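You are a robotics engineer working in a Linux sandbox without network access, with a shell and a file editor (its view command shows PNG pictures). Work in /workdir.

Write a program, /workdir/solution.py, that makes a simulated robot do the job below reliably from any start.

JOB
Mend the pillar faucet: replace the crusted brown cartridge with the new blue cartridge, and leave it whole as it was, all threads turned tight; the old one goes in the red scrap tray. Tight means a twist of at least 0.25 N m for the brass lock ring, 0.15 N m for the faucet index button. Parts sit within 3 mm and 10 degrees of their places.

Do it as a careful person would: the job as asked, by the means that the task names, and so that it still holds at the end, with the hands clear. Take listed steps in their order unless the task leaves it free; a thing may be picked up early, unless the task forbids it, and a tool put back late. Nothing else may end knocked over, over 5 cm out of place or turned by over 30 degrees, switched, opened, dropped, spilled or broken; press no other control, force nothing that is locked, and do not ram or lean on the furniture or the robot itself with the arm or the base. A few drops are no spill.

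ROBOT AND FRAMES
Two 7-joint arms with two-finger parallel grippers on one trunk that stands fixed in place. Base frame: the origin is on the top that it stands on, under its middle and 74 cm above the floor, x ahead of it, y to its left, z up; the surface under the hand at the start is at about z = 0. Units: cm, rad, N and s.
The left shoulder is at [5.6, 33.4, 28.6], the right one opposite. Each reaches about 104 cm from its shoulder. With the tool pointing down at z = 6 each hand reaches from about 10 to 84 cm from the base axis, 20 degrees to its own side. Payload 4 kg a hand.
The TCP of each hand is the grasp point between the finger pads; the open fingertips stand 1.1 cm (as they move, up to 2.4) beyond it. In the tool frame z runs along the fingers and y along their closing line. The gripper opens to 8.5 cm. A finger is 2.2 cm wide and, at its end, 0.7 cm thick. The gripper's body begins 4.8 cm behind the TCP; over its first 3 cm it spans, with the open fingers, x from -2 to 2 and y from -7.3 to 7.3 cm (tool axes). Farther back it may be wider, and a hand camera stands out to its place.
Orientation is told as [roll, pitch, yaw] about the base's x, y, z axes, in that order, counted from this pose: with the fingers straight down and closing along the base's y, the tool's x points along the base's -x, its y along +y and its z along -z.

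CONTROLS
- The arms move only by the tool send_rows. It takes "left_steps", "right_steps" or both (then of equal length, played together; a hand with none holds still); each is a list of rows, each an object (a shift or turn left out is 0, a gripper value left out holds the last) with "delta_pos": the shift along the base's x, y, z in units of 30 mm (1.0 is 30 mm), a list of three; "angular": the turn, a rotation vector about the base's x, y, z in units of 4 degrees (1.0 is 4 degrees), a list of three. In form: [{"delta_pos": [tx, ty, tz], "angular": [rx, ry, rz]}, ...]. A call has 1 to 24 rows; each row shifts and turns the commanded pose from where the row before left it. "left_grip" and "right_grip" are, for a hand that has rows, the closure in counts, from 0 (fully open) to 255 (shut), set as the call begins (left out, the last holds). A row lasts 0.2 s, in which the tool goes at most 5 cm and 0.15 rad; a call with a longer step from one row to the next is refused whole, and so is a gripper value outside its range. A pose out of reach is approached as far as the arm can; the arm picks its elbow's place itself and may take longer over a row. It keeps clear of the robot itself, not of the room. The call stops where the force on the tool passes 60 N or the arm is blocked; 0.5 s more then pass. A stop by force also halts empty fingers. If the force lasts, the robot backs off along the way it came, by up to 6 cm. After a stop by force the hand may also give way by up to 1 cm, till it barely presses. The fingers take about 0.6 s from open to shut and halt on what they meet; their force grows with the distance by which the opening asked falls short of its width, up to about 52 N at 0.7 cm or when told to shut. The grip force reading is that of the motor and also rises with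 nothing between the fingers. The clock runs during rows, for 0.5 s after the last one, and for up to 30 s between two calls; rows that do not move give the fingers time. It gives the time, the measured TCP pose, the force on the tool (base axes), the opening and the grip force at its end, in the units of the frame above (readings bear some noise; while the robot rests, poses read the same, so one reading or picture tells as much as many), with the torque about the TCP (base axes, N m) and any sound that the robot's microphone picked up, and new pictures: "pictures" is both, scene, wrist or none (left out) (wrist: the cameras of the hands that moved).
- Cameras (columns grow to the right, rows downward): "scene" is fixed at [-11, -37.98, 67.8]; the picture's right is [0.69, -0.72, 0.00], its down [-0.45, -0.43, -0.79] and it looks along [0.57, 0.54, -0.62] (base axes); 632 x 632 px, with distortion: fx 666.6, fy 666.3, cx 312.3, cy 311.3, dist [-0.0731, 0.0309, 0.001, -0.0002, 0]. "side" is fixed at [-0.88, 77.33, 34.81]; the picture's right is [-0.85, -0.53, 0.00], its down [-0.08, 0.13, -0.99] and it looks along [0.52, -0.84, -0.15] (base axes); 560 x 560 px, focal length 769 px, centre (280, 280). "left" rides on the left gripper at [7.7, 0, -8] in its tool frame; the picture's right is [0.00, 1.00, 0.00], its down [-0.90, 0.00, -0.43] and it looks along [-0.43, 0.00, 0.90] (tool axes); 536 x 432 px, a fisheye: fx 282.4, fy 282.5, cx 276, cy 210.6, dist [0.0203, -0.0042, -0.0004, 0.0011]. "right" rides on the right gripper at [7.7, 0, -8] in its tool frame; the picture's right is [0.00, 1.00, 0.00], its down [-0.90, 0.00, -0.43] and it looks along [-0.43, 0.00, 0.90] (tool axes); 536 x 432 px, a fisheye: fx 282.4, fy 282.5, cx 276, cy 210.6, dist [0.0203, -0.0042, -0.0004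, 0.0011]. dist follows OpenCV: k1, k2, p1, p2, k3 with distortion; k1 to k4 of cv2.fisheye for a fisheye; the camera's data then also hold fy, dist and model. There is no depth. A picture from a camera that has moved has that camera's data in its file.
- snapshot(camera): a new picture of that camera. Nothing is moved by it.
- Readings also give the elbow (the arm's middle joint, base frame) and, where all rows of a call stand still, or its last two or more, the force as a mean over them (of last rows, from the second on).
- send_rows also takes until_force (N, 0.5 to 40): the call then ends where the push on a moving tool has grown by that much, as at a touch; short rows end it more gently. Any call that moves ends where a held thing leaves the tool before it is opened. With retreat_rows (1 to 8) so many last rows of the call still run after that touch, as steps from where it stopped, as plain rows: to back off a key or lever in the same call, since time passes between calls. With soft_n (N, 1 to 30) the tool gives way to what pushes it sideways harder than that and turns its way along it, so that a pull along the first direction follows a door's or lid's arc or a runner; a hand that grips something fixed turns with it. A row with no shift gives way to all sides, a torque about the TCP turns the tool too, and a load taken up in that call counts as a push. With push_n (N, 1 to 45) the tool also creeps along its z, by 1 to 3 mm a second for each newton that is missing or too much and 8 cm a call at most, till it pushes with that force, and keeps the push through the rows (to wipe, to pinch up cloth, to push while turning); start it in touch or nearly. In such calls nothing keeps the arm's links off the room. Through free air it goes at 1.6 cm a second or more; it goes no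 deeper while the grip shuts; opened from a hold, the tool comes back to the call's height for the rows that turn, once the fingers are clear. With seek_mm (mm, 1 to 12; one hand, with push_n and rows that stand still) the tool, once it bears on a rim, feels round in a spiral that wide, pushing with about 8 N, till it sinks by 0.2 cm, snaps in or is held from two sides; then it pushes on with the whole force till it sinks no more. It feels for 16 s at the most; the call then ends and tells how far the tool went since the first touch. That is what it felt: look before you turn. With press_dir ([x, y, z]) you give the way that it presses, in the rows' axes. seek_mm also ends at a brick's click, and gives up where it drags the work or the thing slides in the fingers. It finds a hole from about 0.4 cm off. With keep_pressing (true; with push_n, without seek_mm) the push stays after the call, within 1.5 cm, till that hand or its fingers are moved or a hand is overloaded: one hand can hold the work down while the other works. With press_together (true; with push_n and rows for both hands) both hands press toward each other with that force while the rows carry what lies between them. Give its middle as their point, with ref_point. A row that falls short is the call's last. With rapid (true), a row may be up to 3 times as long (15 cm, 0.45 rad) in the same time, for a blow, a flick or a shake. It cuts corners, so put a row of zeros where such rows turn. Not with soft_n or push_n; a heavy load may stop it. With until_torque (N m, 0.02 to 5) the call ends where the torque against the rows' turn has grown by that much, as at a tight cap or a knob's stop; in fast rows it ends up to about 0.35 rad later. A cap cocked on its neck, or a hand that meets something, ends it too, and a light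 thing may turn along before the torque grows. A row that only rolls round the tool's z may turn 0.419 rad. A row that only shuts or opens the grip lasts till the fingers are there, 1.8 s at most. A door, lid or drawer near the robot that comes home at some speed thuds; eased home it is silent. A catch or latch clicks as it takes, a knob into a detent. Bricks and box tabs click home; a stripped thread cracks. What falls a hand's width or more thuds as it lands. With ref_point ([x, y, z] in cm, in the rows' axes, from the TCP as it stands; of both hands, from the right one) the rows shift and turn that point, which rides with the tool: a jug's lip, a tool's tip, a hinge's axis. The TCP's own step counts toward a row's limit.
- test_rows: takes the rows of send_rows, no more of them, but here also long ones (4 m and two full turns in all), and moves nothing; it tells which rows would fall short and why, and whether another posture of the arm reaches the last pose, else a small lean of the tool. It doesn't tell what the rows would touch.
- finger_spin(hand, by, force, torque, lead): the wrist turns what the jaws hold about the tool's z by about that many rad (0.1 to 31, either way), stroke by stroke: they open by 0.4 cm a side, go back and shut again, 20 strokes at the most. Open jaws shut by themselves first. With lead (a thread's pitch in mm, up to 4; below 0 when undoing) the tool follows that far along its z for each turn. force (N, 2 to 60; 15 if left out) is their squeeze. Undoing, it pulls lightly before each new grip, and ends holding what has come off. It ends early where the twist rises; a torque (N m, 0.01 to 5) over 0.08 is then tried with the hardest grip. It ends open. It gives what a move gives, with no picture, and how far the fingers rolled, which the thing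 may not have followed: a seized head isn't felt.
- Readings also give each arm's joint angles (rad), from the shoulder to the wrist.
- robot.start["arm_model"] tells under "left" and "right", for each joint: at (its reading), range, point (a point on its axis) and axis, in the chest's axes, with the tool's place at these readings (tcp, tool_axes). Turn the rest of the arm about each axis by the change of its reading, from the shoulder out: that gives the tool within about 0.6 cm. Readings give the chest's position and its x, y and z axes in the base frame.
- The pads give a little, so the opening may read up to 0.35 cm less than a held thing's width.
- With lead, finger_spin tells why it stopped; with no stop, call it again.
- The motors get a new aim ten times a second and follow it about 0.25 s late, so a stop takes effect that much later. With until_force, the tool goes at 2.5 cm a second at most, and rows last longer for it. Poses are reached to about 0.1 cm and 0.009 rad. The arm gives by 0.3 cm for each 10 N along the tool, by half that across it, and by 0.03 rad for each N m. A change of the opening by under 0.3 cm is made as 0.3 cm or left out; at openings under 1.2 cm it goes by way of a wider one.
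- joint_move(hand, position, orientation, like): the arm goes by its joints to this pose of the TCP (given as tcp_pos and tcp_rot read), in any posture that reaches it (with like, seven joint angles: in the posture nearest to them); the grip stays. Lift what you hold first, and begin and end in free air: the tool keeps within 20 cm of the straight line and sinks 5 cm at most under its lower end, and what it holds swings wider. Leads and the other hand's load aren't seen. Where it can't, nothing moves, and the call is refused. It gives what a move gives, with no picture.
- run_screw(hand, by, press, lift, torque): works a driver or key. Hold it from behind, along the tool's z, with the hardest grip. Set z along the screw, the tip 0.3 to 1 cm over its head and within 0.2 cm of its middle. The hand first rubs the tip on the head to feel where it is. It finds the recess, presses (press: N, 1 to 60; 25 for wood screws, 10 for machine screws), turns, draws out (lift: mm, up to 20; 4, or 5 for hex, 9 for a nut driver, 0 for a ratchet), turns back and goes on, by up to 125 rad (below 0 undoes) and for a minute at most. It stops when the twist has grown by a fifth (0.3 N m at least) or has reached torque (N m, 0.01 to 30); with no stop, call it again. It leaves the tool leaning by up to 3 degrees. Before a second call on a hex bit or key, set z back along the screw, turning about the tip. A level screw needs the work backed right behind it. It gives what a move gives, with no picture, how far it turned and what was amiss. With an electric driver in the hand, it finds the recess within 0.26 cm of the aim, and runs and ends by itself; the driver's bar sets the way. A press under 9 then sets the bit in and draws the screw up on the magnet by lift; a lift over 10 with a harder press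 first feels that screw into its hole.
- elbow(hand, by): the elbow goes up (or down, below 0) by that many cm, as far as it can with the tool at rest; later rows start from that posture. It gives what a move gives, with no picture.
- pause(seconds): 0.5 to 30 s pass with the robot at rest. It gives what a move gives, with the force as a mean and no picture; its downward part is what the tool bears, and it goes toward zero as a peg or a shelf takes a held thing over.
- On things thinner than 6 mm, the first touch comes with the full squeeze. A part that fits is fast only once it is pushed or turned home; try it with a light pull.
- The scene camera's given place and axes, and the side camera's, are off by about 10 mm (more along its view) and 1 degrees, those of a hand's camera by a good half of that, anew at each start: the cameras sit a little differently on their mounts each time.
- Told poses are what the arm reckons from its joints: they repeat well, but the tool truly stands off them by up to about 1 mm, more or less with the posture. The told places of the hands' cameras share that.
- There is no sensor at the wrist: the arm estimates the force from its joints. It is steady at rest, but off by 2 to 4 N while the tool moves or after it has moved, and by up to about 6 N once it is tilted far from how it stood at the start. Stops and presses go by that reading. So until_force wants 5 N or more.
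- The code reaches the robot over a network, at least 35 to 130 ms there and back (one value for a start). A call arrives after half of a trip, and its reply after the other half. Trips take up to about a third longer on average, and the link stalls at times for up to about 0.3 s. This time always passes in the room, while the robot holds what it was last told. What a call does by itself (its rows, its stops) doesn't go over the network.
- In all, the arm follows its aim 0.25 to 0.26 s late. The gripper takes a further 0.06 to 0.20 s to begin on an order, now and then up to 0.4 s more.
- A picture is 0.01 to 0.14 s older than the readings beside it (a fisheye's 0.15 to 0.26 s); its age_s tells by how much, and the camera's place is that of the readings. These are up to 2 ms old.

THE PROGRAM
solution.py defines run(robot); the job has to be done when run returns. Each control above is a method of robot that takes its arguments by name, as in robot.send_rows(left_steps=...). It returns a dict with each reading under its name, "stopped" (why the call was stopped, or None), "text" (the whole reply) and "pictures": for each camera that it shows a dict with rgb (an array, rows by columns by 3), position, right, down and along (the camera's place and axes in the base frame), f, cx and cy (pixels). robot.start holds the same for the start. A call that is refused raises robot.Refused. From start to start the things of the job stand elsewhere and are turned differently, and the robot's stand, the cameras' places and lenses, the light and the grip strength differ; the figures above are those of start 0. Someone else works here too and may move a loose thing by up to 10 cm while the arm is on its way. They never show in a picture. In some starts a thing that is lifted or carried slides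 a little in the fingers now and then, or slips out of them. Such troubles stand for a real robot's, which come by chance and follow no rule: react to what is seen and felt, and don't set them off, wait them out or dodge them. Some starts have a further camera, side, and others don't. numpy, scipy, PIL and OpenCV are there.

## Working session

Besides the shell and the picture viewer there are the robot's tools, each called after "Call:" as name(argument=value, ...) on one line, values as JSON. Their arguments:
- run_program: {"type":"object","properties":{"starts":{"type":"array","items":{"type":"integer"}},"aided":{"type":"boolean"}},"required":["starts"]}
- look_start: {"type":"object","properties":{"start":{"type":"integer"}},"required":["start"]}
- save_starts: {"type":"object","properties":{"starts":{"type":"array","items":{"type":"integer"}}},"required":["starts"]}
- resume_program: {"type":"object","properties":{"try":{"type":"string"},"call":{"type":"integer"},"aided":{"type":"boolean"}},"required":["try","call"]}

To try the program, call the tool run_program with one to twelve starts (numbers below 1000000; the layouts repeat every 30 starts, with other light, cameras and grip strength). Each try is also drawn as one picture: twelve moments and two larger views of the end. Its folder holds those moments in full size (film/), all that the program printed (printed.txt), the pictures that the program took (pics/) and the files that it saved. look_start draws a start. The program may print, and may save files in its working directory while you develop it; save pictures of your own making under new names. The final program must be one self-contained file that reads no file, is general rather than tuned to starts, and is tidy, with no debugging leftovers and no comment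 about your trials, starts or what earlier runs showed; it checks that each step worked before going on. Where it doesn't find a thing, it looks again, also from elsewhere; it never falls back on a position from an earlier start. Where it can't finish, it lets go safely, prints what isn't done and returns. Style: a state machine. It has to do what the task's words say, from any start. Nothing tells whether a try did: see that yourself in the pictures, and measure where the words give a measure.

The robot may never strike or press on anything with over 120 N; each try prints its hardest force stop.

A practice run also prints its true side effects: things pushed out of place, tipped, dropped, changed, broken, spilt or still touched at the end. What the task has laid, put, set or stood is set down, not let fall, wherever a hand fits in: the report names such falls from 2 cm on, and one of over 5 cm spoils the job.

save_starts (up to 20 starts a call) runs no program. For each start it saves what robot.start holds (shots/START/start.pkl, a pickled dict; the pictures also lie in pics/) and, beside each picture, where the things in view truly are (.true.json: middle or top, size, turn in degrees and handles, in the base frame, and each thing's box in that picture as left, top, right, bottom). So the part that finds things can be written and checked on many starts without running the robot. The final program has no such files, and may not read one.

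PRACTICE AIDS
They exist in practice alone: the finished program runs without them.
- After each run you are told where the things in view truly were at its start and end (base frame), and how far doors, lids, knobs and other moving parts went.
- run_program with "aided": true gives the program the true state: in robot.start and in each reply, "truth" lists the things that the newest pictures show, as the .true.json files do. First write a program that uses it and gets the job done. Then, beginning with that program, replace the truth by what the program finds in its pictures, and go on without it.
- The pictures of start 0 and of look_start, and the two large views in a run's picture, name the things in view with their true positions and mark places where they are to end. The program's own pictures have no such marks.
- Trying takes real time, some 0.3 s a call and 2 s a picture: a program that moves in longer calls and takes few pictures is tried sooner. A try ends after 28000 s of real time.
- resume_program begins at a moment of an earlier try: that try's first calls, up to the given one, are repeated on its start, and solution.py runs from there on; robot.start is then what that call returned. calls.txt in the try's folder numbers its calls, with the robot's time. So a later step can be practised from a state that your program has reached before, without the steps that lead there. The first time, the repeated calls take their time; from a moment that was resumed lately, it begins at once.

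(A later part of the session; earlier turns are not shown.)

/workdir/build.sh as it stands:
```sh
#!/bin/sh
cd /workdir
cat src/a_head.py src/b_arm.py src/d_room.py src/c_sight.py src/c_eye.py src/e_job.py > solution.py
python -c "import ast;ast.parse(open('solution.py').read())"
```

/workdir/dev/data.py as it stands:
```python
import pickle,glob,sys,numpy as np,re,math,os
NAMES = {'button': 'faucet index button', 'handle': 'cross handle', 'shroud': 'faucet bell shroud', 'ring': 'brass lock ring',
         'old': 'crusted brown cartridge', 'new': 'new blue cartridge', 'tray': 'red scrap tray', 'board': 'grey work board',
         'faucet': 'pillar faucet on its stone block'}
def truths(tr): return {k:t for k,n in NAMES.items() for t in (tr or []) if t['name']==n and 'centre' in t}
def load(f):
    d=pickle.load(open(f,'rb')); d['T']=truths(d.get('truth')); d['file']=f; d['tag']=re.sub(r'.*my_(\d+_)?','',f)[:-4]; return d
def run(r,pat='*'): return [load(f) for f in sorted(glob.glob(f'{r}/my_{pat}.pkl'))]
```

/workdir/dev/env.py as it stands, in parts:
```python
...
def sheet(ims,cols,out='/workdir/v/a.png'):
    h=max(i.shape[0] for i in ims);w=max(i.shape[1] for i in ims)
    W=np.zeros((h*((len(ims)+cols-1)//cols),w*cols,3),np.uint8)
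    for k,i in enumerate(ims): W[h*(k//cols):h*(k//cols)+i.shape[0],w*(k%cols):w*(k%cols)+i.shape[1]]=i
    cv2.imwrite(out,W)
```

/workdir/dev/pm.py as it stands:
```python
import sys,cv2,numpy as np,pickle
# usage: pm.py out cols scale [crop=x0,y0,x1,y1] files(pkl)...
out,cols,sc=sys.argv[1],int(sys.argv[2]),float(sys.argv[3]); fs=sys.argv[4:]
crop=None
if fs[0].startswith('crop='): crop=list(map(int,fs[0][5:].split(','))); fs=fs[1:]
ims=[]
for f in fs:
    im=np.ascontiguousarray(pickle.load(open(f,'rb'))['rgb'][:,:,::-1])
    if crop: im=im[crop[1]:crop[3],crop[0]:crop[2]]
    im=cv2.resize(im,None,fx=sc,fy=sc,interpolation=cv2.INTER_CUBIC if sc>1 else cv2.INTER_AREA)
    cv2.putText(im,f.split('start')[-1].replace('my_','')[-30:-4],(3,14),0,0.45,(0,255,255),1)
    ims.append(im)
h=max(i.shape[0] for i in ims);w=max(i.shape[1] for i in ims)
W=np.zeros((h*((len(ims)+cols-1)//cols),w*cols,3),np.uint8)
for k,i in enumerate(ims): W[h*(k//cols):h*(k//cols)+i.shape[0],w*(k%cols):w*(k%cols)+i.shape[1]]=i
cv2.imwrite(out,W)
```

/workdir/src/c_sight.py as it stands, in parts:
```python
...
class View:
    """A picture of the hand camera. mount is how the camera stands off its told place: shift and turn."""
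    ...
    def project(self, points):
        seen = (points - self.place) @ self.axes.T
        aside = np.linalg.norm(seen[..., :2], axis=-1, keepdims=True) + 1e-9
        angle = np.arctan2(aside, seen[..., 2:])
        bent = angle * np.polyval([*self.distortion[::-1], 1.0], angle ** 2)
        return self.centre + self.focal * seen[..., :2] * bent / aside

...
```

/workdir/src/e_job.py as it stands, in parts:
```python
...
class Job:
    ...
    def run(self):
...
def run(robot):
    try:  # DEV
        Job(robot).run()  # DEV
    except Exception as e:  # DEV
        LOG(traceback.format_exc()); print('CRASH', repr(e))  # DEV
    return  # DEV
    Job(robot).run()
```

Call:
run_program(starts=[59,22,23,35,44,46,50,57], aided=true)

```text
start 59: the program ran to its end; ended at 429 s after 272 calls; force stops 0; side effects: tp old was dropped, not set down; picture: runs/024_start59/film.png
truly, at the start (base frame, cm): pillar faucet on its stone block middle [36.0, 13.2, 5.4], turned -89.0 degrees; new blue cartridge middle [22.3, 29.2, 4.8], turned -87.0 degrees; cross handle middle [36.0, 11.2, 12.8], turned -89.0 degrees; faucet bell shroud middle [36.0, 11.2, 10.3], turned -89.0 degrees; faucet index button middle [36.0, 11.2, 14.4], turned -89.0 degrees; red scrap tray top [29.4, -6.0, 1.2], turned -92.0 degrees; faucet leaflet middle [61.0, 12.4, 13.3], turned -93.0 degrees; red scrap tray middle [29.4, -6.0, 2.0], turned -92.0 degrees; left sliding door middle [80.0, 17.0, 29.5], slid to 51.9 (shut 0.0, open 51.9); grey work board middle [33.6, 10.9, 0.4], turned -92.0 degrees
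truly, at the end (base frame, cm): pillar faucet on its stone block middle [35.9, 12.9, 5.4], turned -89.0 degrees; new blue cartridge middle [24.8, 15.3, 2.3], turned -79.0 degrees; cross handle middle [25.2, 5.3, 1.7], turned -88.0 degrees; brass lock ring middle [24.5, 19.1, 1.7], turned -35.0 degrees; faucet bell shroud middle [42.5, -2.5, 2.3], turned -81.0 degrees; faucet index button middle [24.5, 11.8, 1.5], turned -42.0 degrees; crusted brown cartridge middle [25.5, -3.4, 3.1], turned -116.0 degrees; red scrap tray top [28.7, -5.5, 1.2], turned -89.0 degrees; grey work board middle [33.7, 10.9, 0.4], turned -92.0 degrees; red scrap tray middle [28.7, -5.5, 2.0], turned -89.0 degrees; faucet leaflet middle [61.0, 12.4, 13.3], turned -93.0 degrees
truly, parts that move: left sliding door slides from 0 (shut) to 519 (open) mm: 519 at the start, 519 to 519 on the way, 519 at the end

start 22: the program ran to its end; ended at 405 s after 267 calls; force stops 0; side effects: tp old was dropped, not set down; tp cross was dropped, not set down; tp ring was dropped, not set down; tp new was dropped, not set down; picture: runs/024_start22/film.png
truly, at the start (base frame, cm): pillar faucet on its stone block middle [26.4, 1.2, 5.4], turned -97.0 degrees; new blue cartridge middle [25.3, 17.7, 4.8], turned -12.0 degrees; cross handle middle [26.2, -0.7, 12.8], turned -97.0 degrees; faucet bell shroud middle [26.2, -0.7, 10.3], turned -97.0 degrees; faucet index button middle [26.2, -0.7, 14.4], turned -97.0 degrees; crusted brown cartridge middle [26.2, -0.7, 10.7], turned -97.0 degrees; red scrap tray top [23.9, -18.1, 1.2], turned -91.0 degrees; faucet leaflet middle [55.0, -2.5, 13.3], turned -94.0 degrees; left sliding door middle [75.0, 2.0, 29.5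], slid to 51.9 (shut 0.0, open 51.9); red scrap tray middle [23.9, -18.1, 2.0], turned -91.0 degrees; grey work board middle [27.6, -1.1, 0.4], turned -91.0 degrees
truly, at the end (base frame, cm): pillar faucet on its stone block middle [26.5, 1.0, 5.4], turned -97.0 degrees; new blue cartridge middle [17.2, 8.5, 2.3], turned 44.0 degrees; cross handle middle [35.0, 15.5, 1.7], turned 40.0 degrees; brass lock ring middle [27.6, -6.6, 3.9], turned 64.0 degrees; faucet bell shroud middle [36.7, -16.0, 2.3], turned -91.0 degrees; faucet index button middle [34.5, -8.4, 1.5], turned -30.0 degrees; crusted brown cartridge middle [24.3, -21.5, 3.4], turned -98.0 degrees; red scrap tray top [23.9, -18.2, 1.2], turned -91.0 degrees; grey work board middle [27.6, -1.1, 0.4], turned -91.0 degrees; faucet leaflet middle [55.0, -2.5, 13.3], turned -94.0 degrees; red scrap tray middle [23.9, -18.2, 2.0], turned -91.0 degrees
truly, parts that move: left sliding door slides from 0 (shut) to 519 (open) mm: 519 at the start, 519 to 519 on the way, 519 at the end

start 23: the program ran to its end; ended at 402 s after 269 calls; force stops 0; side effects: tp old was dropped, not set down; tp ring was dropped, not set down; tp new was dropped, not set down; tp cross was dropped, not set down; picture: runs/024_start23/film.png
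truly, at the start (base frame, cm): pillar faucet on its stone block middle [32.3, 7.3, 5.4], turned -89.0 degrees; new blue cartridge middle [21.1, 22.4, 4.8], turned -101.0 degrees; cross handle middle [32.3, 5.3, 12.8], turned -89.0 degrees; faucet bell shroud middle [32.3, 5.3, 10.3], turned -89.0 degrees; faucet index button middle [32.3, 5.3, 14.4], turned -89.0 degrees; red scrap tray top [29.4, -8.5, 1.2], turned -91.0 degrees; red scrap tray middle [29.4, -8.5, 2.0], turned -91.0 degrees; faucet leaflet middle [59.4, 6.1, 13.3], turned -91.0 degrees; grey work board middle [33.2, 8.4, 0.4], turned -91.0 degrees; left sliding door middle [80.0, 17.0, 29.5], slid to 51.9 (shut 0.0, open 51.9)
truly, at the end (base frame, cm): pillar faucet on its stone block middle [32.3, 7.2, 5.4], turned -89.0 degrees; new blue cartridge middle [21.2, 22.0, 4.8], turned -96.0 degrees; cross handle middle [26.4, 20.1, 1.7], turned -53.0 degrees; brass lock ring middle [41.7, -13.3, 1.7], turned -35.0 degrees; faucet bell shroud middle [35.6, 23.3, 2.3], turned -82.0 degrees; faucet index button middle [41.9, -5.7, 1.5], turned -37.0 degrees; crusted brown cartridge middle [7.1, -13.0, 1.5], turned 23.0 degrees; red scrap tray top [29.4, -8.5, 1.2], turned -91.0 degrees; grey work board middle [33.3, 8.4, 0.4], turned -91.0 degrees; red scrap tray middle [29.4, -8.5, 2.0], turned -91.0 degrees; faucet leaflet middle [59.4, 6.1, 13.3], turned -91.0 degrees
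truly, parts that move: left sliding door slides from 0 (shut) to 519 (open) mm: 519 at the start, 519 to 519 on the way, 519 at the end

start 35: the program ran to its end; ended at 406 s after 268 calls; force stops 0; side effects: tp old was dropped, not set down; tp new was dropped, not set down; tp ring was dropped, not set down; tp cross was dropped, not set down; picture: runs/024_start35/film.png
truly, at the start (base frame, cm): pillar faucet on its stone block middle [32.4, 8.0, 5.4], turned -69.0 degrees; new blue cartridge middle [24.4, 25.2, 4.8], turned 178.0 degrees; cross handle middle [33.1, 6.1, 12.8], turned -69.0 degrees; faucet bell shroud middle [33.1, 6.1, 10.3], turned -69.0 degrees; faucet index button middle [33.1, 6.1, 14.4], turned -69.0 degrees; red scrap tray top [28.2, -9.2, 1.2], turned -93.0 degrees; faucet leaflet middle [58.8, 14.6, 13.3], turned -89.0 degrees; red scrap tray middle [28.2, -9.2, 2.0], turned -93.0 degrees; grey work board middle [32.4, 7.6, 0.4], turned -93.0 degrees; left sliding door middle [80.0, 17.0, 29.5], slid to 51.9 (shut 0.0, open 51.9)
truly, at the end (base frame, cm): pillar faucet on its stone block middle [32.5, 7.6, 5.4], turned -69.0 degrees; new blue cartridge middle [22.6, 21.2, 2.3], turned -100.0 degrees; cross handle middle [41.0, 18.2, 1.7], turned -69.0 degrees; brass lock ring middle [39.7, -5.3, 1.7], turned -110.0 degrees; faucet bell shroud middle [36.4, 25.5, 2.3], turned 156.0 degrees; faucet index button middle [28.6, 3.7, 3.7], turned -32.0 degrees; crusted brown cartridge middle [21.9, 3.4, 2.3], turned 95.0 degrees; red scrap tray top [28.1, -9.4, 1.2], turned -92.0 degrees; grey work board middle [32.5, 7.6, 0.4], turned -92.0 degrees; red scrap tray middle [28.1, -9.4, 2.0], turned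 -92.0 degrees; faucet leaflet middle [58.8, 14.6, 13.3], turned -89.0 degrees
truly, parts that move: left sliding door slides from 0 (shut) to 519 (open) mm: 519 at the start, 519 to 519 on the way, 519 at the end

start 44: the program ran to its end; ended at 426 s after 272 calls; force stops 0; side effects: tp old was dropped, not set down; tp ring was dropped, not set down; tp new was dropped, not set down; tp cross was dropped, not set down; picture: runs/024_start44/film.png
truly, at the start (base frame, cm): pillar faucet on its stone block middle [34.6, -6.9, 5.4], turned -90.0 degrees; new blue cartridge middle [25.8, 15.4, 4.8], turned 132.0 degrees; cross handle middle [34.6, -8.9, 12.8], turned -90.0 degrees; faucet bell shroud middle [34.6, -8.9, 10.3], turned -90.0 degrees; faucet index button middle [34.6, -8.9, 14.4], turned -90.0 degrees; red scrap tray top [28.5, -22.1, 1.2], turned -94.0 degrees; left sliding door middle [80.0, 2.0, 29.5], slid to 51.9 (shut 0.0, open 51.9); faucet leaflet middle [61.9, -7.8, 13.3], turned -91.0 degrees; grey work board middle [33.0, -5.4, 0.4], turned -94.0 degrees; red scrap tray middle [28.5, -22.1, 2.0], turned -94.0 degrees
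truly, at the end (base frame, cm): pillar faucet on its stone block middle [34.6, -7.0, 5.4], turned -90.0 degrees; new blue cartridge middle [27.8, 18.5, 2.3], turned 174.0 degrees; cross handle middle [36.1, -0.4, 3.9], turned -129.0 degrees; brass lock ring middle [38.8, -18.6, 1.7], turned -32.0 degrees; faucet bell shroud middle [34.4, 5.0, 2.3], turned -82.0 degrees; faucet index button middle [24.9, -11.1, 1.5], turned -135.0 degrees; crusted brown cartridge middle [33.2, -25.0, 3.4], turned -144.0 degrees; red scrap tray top [28.5, -22.1, 1.2], turned -94.0 degrees; grey work board middle [33.1, -5.4, 0.4], turned -94.0 degrees; red scrap tray middle [28.5, -22.1, 2.0], turned -94.0 degrees; faucet leaflet middle [61.9, -7.8, 13.3], turned -91.0 degrees
truly, parts that move: left sliding door slides from 0 (shut) to 519 (open) mm: 519 at the start, 519 to 519 on the way, 519 at the end

start 46: the program ran to its end; ended at 455 s after 283 calls; force stops 0; side effects: tp old was dropped, not set down; picture: runs/024_start46/film.png
truly, at the start (base frame, cm): pillar faucet on its stone block middle [29.3, 12.5, 5.4], turned -91.0 degrees; new blue cartridge middle [23.1, 31.2, 4.8], turned 24.0 degrees; cross handle middle [29.3, 10.5, 12.8], turned -91.0 degrees; faucet bell shroud middle [29.3, 10.5, 10.3], turned -91.0 degrees; faucet index button middle [29.3, 10.5, 14.4], turned -91.0 degrees; red scrap tray top [28.2, -3.3, 1.2], turned -94.0 degrees; red scrap tray middle [28.2, -3.3, 2.0], turned -94.0 degrees; left sliding door middle [80.0, 22.0, 29.5], slid to 51.9 (shut 0.0, open 51.9); grey work board middle [33.0, 13.4, 0.4], turned -94.0 degrees; faucet leaflet middle [61.4, 12.7, 13.3], turned -89.0 degrees
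truly, at the end (base frame, cm): pillar faucet on its stone block middle [29.3, 12.4, 5.4], turned -91.0 degrees; new blue cartridge middle [29.9, 25.5, 2.3], turned -167.0 degrees; cross handle middle [41.0, 16.3, 1.7], turned -91.0 degrees; brass lock ring middle [43.4, 8.0, 1.7], turned -130.0 degrees; faucet bell shroud middle [48.3, 2.6, 1.5], turned -122.0 degrees; faucet index button middle [50.3, 6.6, 0.7], turned -54.0 degrees; crusted brown cartridge middle [28.8, 4.1, 7.0], turned -91.0 degrees; red scrap tray top [28.2, -3.2, 1.2], turned -94.0 degrees; red scrap tray middle [28.2, -3.2, 2.0], turned -94.0 degrees; grey work board middle [33.0, 13.5, 0.4], turned -94.0 degrees; faucet leaflet middle [61.4, 12.7, 13.3], turned -89.0 degrees
truly, parts that move: left sliding door slides from 0 (shut) to 519 (open) mm: 519 at the start, 519 to 519 on the way, 519 at the end

start 50: the program ran to its end; ended at 397 s after 267 calls; force stops 0; side effects: tp old was dropped, not set down; picture: runs/024_start50/film.png
truly, at the start (base frame, cm): pillar faucet on its stone block middle [28.1, 9.8, 5.4], turned -68.0 degrees; new blue cartridge middle [16.3, 10.2, 4.8], turned -96.0 degrees; cross handle middle [28.8, 7.9, 12.8], turned -68.0 degrees; faucet bell shroud middle [28.8, 7.9, 10.3], turned -68.0 degrees; faucet index button middle [28.8, 7.9, 14.4], turned -68.0 degrees; red scrap tray top [25.1, -7.8, 1.2], turned -86.0 degrees; faucet leaflet middle [55.0, 20.7, 13.3], turned -91.0 degrees; left sliding door middle [75.0, 22.0, 29.5], slid to 51.9 (shut 0.0, open 51.9); red scrap tray middle [25.1, -7.8, 2.0], turned -86.0 degrees; grey work board middle [27.3, 9.4, 0.4], turned -86.0 degrees
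truly, at the end (base frame, cm): pillar faucet on its stone block middle [28.2, 9.3, 5.4], turned -69.0 degrees; new blue cartridge middle [22.3, 8.5, 7.0], turned -94.0 degrees; cross handle middle [11.9, 24.0, 1.5], turned 124.0 degrees; brass lock ring middle [25.1, 21.4, 1.7], turned 32.0 degrees; faucet bell shroud middle [0.5, 15.5, 2.5], turned -45.0 degrees; faucet index button middle [35.3, -0.6, 1.5], turned -10.0 degrees; crusted brown cartridge middle [29.5, -10.9, 3.4], turned 87.0 degrees; red scrap tray top [25.3, -7.9, 1.2], turned -85.0 degrees; grey work board middle [27.3, 9.4, 0.4], turned -86.0 degrees; red scrap tray middle [25.3, -7.9, 2.0], turned -85.0 degrees; faucet leaflet middle [55.0, 20.7, 13.3], turned -91.0 degrees
truly, parts that move: left sliding door slides from 0 (shut) to 519 (open) mm: 519 at the start, 519 to 519 on the way, 519 at the end

start 57: the program ran to its end; ended at 410 s after 271 calls; force stops 0; side effects: tp old was dropped, not set down; tp new was dropped, not set down; tp cross was dropped, not set down; tp ring was dropped, not set down; picture: runs/024_start57/film.png
truly, at the start (base frame, cm): pillar faucet on its stone block middle [27.3, 6.7, 5.4], turned -95.0 degrees; new blue cartridge middle [24.4, 22.0, 4.8], turned 11.0 degrees; cross handle middle [27.1, 4.8, 12.8], turned -95.0 degrees; faucet bell shroud middle [27.1, 4.8, 10.3], turned -95.0 degrees; faucet index button middle [27.1, 4.8, 14.4], turned -95.0 degrees; red scrap tray top [24.4, -9.1, 1.2], turned -93.0 degrees; faucet leaflet middle [55.7, 6.4, 13.3], turned -88.0 degrees; left sliding door middle [75.0, 12.0, 29.5], slid to 51.9 (shut 0.0, open 51.9); red scrap tray middle [24.4, -9.1, 2.0], turned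 -93.0 degrees; grey work board middle [28.8, 7.7, 0.4], turned -93.0 degrees
truly, at the end (base frame, cm): pillar faucet on its stone block middle [27.2, 6.4, 5.4], turned -95.0 degrees; new blue cartridge middle [21.6, 21.3, 2.3], turned 36.0 degrees; cross handle middle [30.0, 23.8, 1.7], turned -37.0 degrees; brass lock ring middle [28.5, -1.0, 3.9], turned -52.0 degrees; faucet bell shroud middle [39.0, 21.4, 2.3], turned -88.0 degrees; faucet index button middle [37.5, -6.0, 1.5], turned -32.0 degrees; crusted brown cartridge middle [27.6, -12.5, 5.2], turned -70.0 degrees; red scrap tray top [24.5, -9.3, 1.2], turned -94.0 degrees; grey work board middle [28.8, 7.7, 0.4], turned -93.0 degrees; red scrap tray middle [24.5, -9.3, 2.0], turned -94.0 degrees; faucet leaflet middle [55.7, 6.4, 13.3], turned -88.0 degrees
truly, parts that move: left sliding door slides from 0 (shut) to 519 (open) mm: 519 at the start, 519 to 519 on the way, 519 at the end
```

```bash
cd /workdir && ./build.sh && for r in runs/024_*; do echo "${r#runs/024_start}: $(grep -h '^DROP\|^FELL\|^X\|^!!' $r/my_log.txt | awk '/^DROP/{printf "%s@%s/%s",$2,$3,$4} /^FELL/{s=$0; sub(/^FELL [a-z]+ \[[^]]*\] /,"",s); printf " tilt %s; ",s} /^X|^!!/{print}' | sed 's/\[ */[/g; s/  */ /g')"; done; python dev/pm.py v/a.png 4 0.75 $(for r in runs/024_*; do ls $r/my_*_end.pkl | head -1; done)
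```

```text
22: button@9.6/13.3 tilt 0 [-6.6 -9.3]; handle@2.2/18.4 tilt 0 [17.2 -6.8]; shroud@11.5/17.8 tilt 0 [-13.8 -12.3]; ring@3.3/25.0 tilt 180 [-5.5 -2.2]; old@10.7/16.2 tilt 79 [-20.6 -0.6]; new@12.6/18.9 tilt 90 [8.3 10.1]; 
23: button@9.6/14.0 tilt 0 [-11.2 -9.4]; handle@9.3/16.8 tilt 180 [14.9 5.7]; shroud@15.0/17.0 tilt 0 [17.9 -3.7]; ring@18.0/20.7 tilt 0 [-18.7 -9.1]; old@6.0/13.9 tilt 90 [-17.7 25.5]; new@0.1/20.9 tilt 0 [17. 10.8]; 
35: button@3.2/11.0 tilt 0 [-0.3 5. ]; handle@9.6/15.1 tilt 0 [8.4 -11.8]; shroud@11.1/18.2 tilt 180 [16.9 -10.2]; ring@5.1/13.4 tilt 0 [-13. -2.1]; old@5.4/16.0 tilt 90 [1.6 11.3]; new@8.2/21.1 tilt 90 [17.9 4.2]; 
44: button@4.2/10.9 tilt 180 [-2.2 9.7]; handle@11.6/17.0 tilt 0 [8.6 -1.6]; shroud@13.2/17.0 tilt 0 [13.9 0.1]; ring@7.5/13.6 tilt 0 [-9.6 -4.3]; old@10.0/13.0 tilt 79 [-16. 1.3]; new@1.1/25.8 tilt 90 [27.5 6.8]; 
46: button@3.6/11.0 tilt 0 [-3.6 -20.9]; handle@12.6/13.7 tilt 0 [5.8 -11.6]; shroud@8.7/12.1 tilt 180 [-7.6 -19.2]; ring@10.5/12.2 tilt 180 [-2.2 -14.3]; old@6.2/13.9 tilt 0 [-6.4 0.3]; new@12.5/21.9 tilt 90 [15. -0.3]; 
50: button@11.3/12.3 tilt 0 [-10.2 -2.9]; handle@4.6/16.8 tilt 157 [21.2 9.5]; X a place is out of reach
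shroud@3.4/16.4 tilt 90 [11.7 20.8]; ring@5.9/16.0 tilt 180 [14. -1.7]; old@14.1/16.2 tilt 79 [-17.7 6.3]; new@4.3/12.4 tilt 0 [3. 5.7]; 
57: button@13.4/13.8 tilt 0 [-9.7 -11.4]; handle@7.5/17.9 tilt 180 [19.3 -1.3]; shroud@14.4/18.5 tilt 0 [17.7 -10.3]; ring@4.3/19.8 tilt 0 [-5.2 -2.1]; old@7.3/13.8 tilt 0 [-16.7 -2.3]; new@1.9/17.8 tilt 90 [16.4 6.9]; 
59: button@10.1/11.0 tilt 0 [0.8 11.5]; handle@11.1/13.9 tilt 0 [-5.7 10.9]; shroud@12.9/13.3 tilt 0 [-13.9 -6.2]; ring@8.4/14.1 tilt 0 [8.4 11.3]; old@10.5/18.1 tilt 83 [-14.1 10.7]; new@12.5/22.4 tilt 90 [4.6 11. ]; 
```

View /workdir/v/a.png

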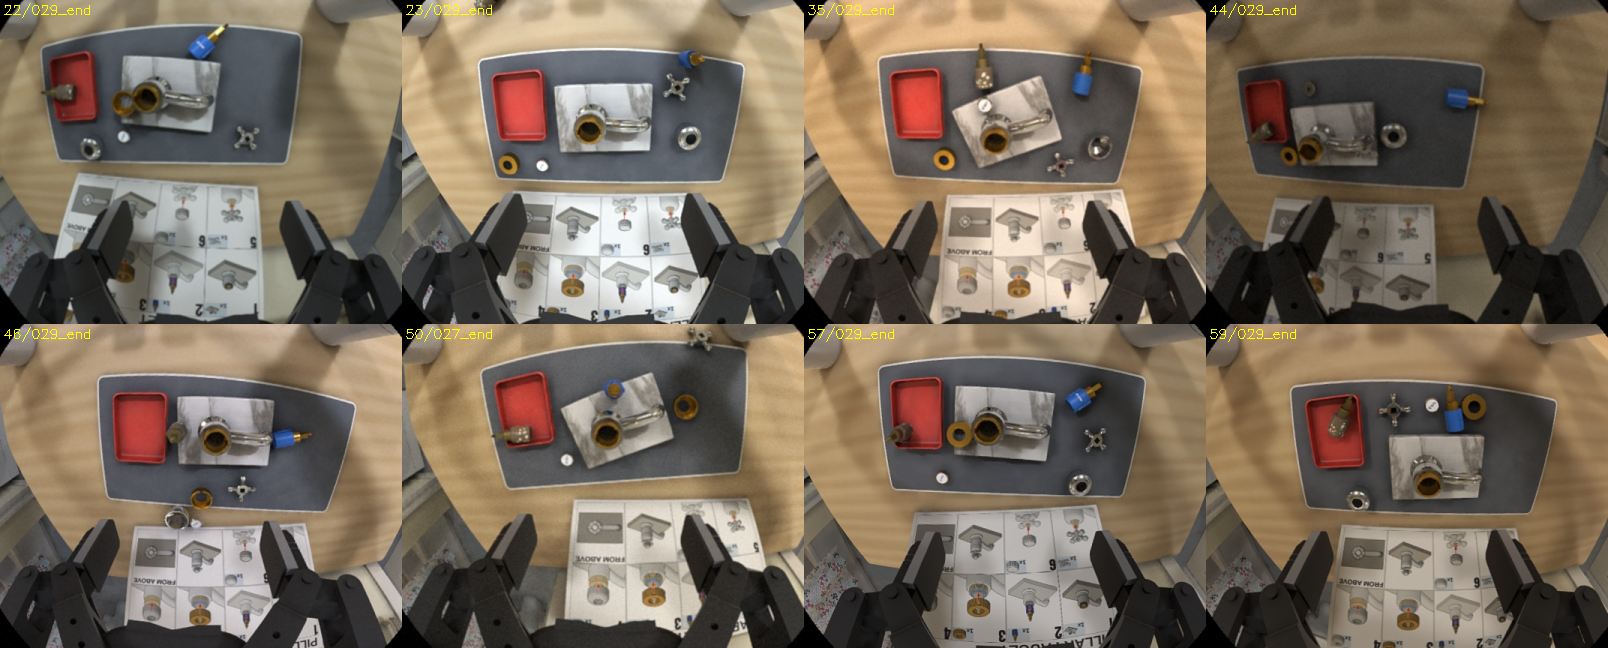

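```bash
cd /workdir && cat > dev/t12.py <<'E'
from env import *
ims=[]
sel=sys.argv[1].split(',')
for k in sel:
  for r in sorted(glob.glob('runs/024_*')):
    for d in run(r,'*_fell_'+k)[:int(sys.argv[2])]:
        t=d['T'].get(k)
        if not t or (t['tilt']<10 and not (k in('handle','old') and r[-2:] in ('35','46','57'))): continue
        v=View(d,d['mount']); c=v.project(np.array(t['centre'])).astype(int); s=50 if k not in('old','new') else 66
        im=cv2.copyMakeBorder(d['rgb'][:,:,::-1],70,70,70,70,cv2.BORDER_CONSTANT)[c[1]+70-s:c[1]+70+s,c[0]+70-s:c[0]+70+s]
        im=cv2.resize(im,(264,264),interpolation=cv2.INTER_CUBIC); cv2.putText(im,f"{r[-2:]} {k} {t['tilt']}",(3,14),0,0.5,(0,255,255),1); ims.append(im)
sheet(ims,6)
E
python dev/t12.py button,handle,shroud,ring 2
```

```text
(no output)
```

View /workdir/v/a.png

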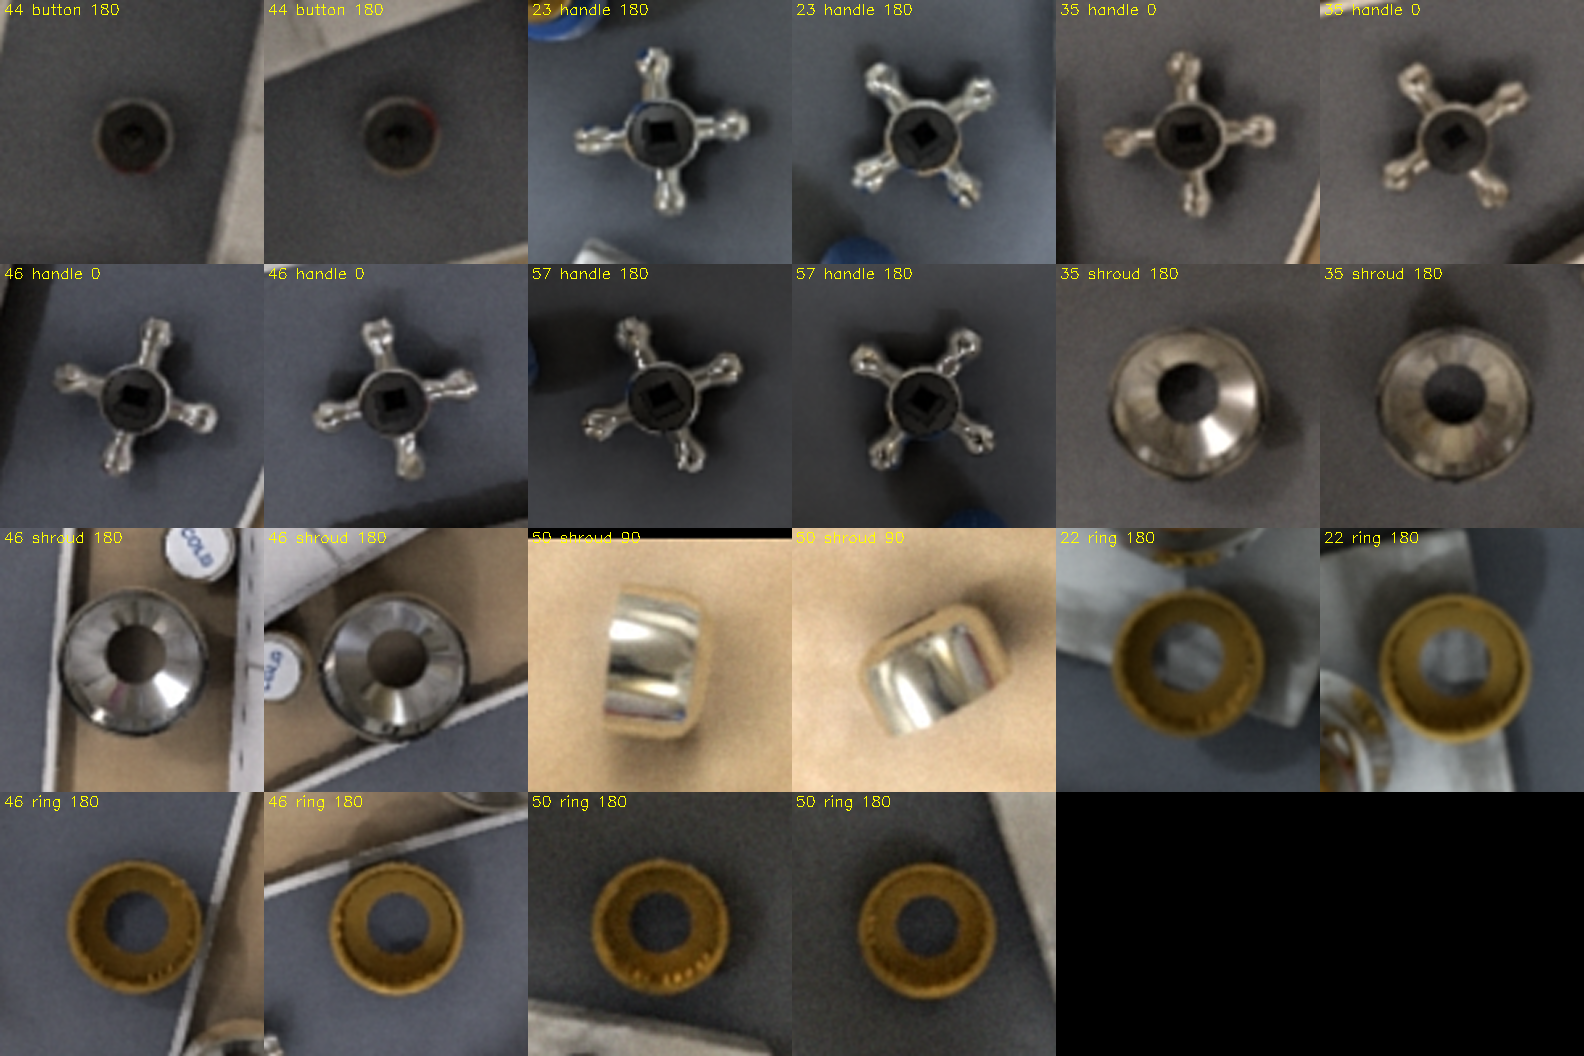

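```bash
cd /workdir && python dev/t12.py old,new 1; python - <<'E'
import pickle
d=pickle.load(open('/workdir/runs/024_start57/my_029_end.pkl','rb'))
for t in d['truth']:
    if 'cross' in t['name'] or 'blue' in t['name']: print(t)
E
```

```text
{'name': 'new blue cartridge', 'centre': [21.6, 21.3, 2.3], 'size': [3.3, 3.0, 7.9], 'yaw': 36.0, 'tilt': 90, 'foot_top_z': [0.2, 4.4]}
{'name': 'cross handle', 'centre': [30.0, 23.8, 1.7], 'size': [5.8, 5.8, 1.8], 'yaw': -37.0, 'tilt': 180, 'foot_top_z': [0.8, 2.7]}
```

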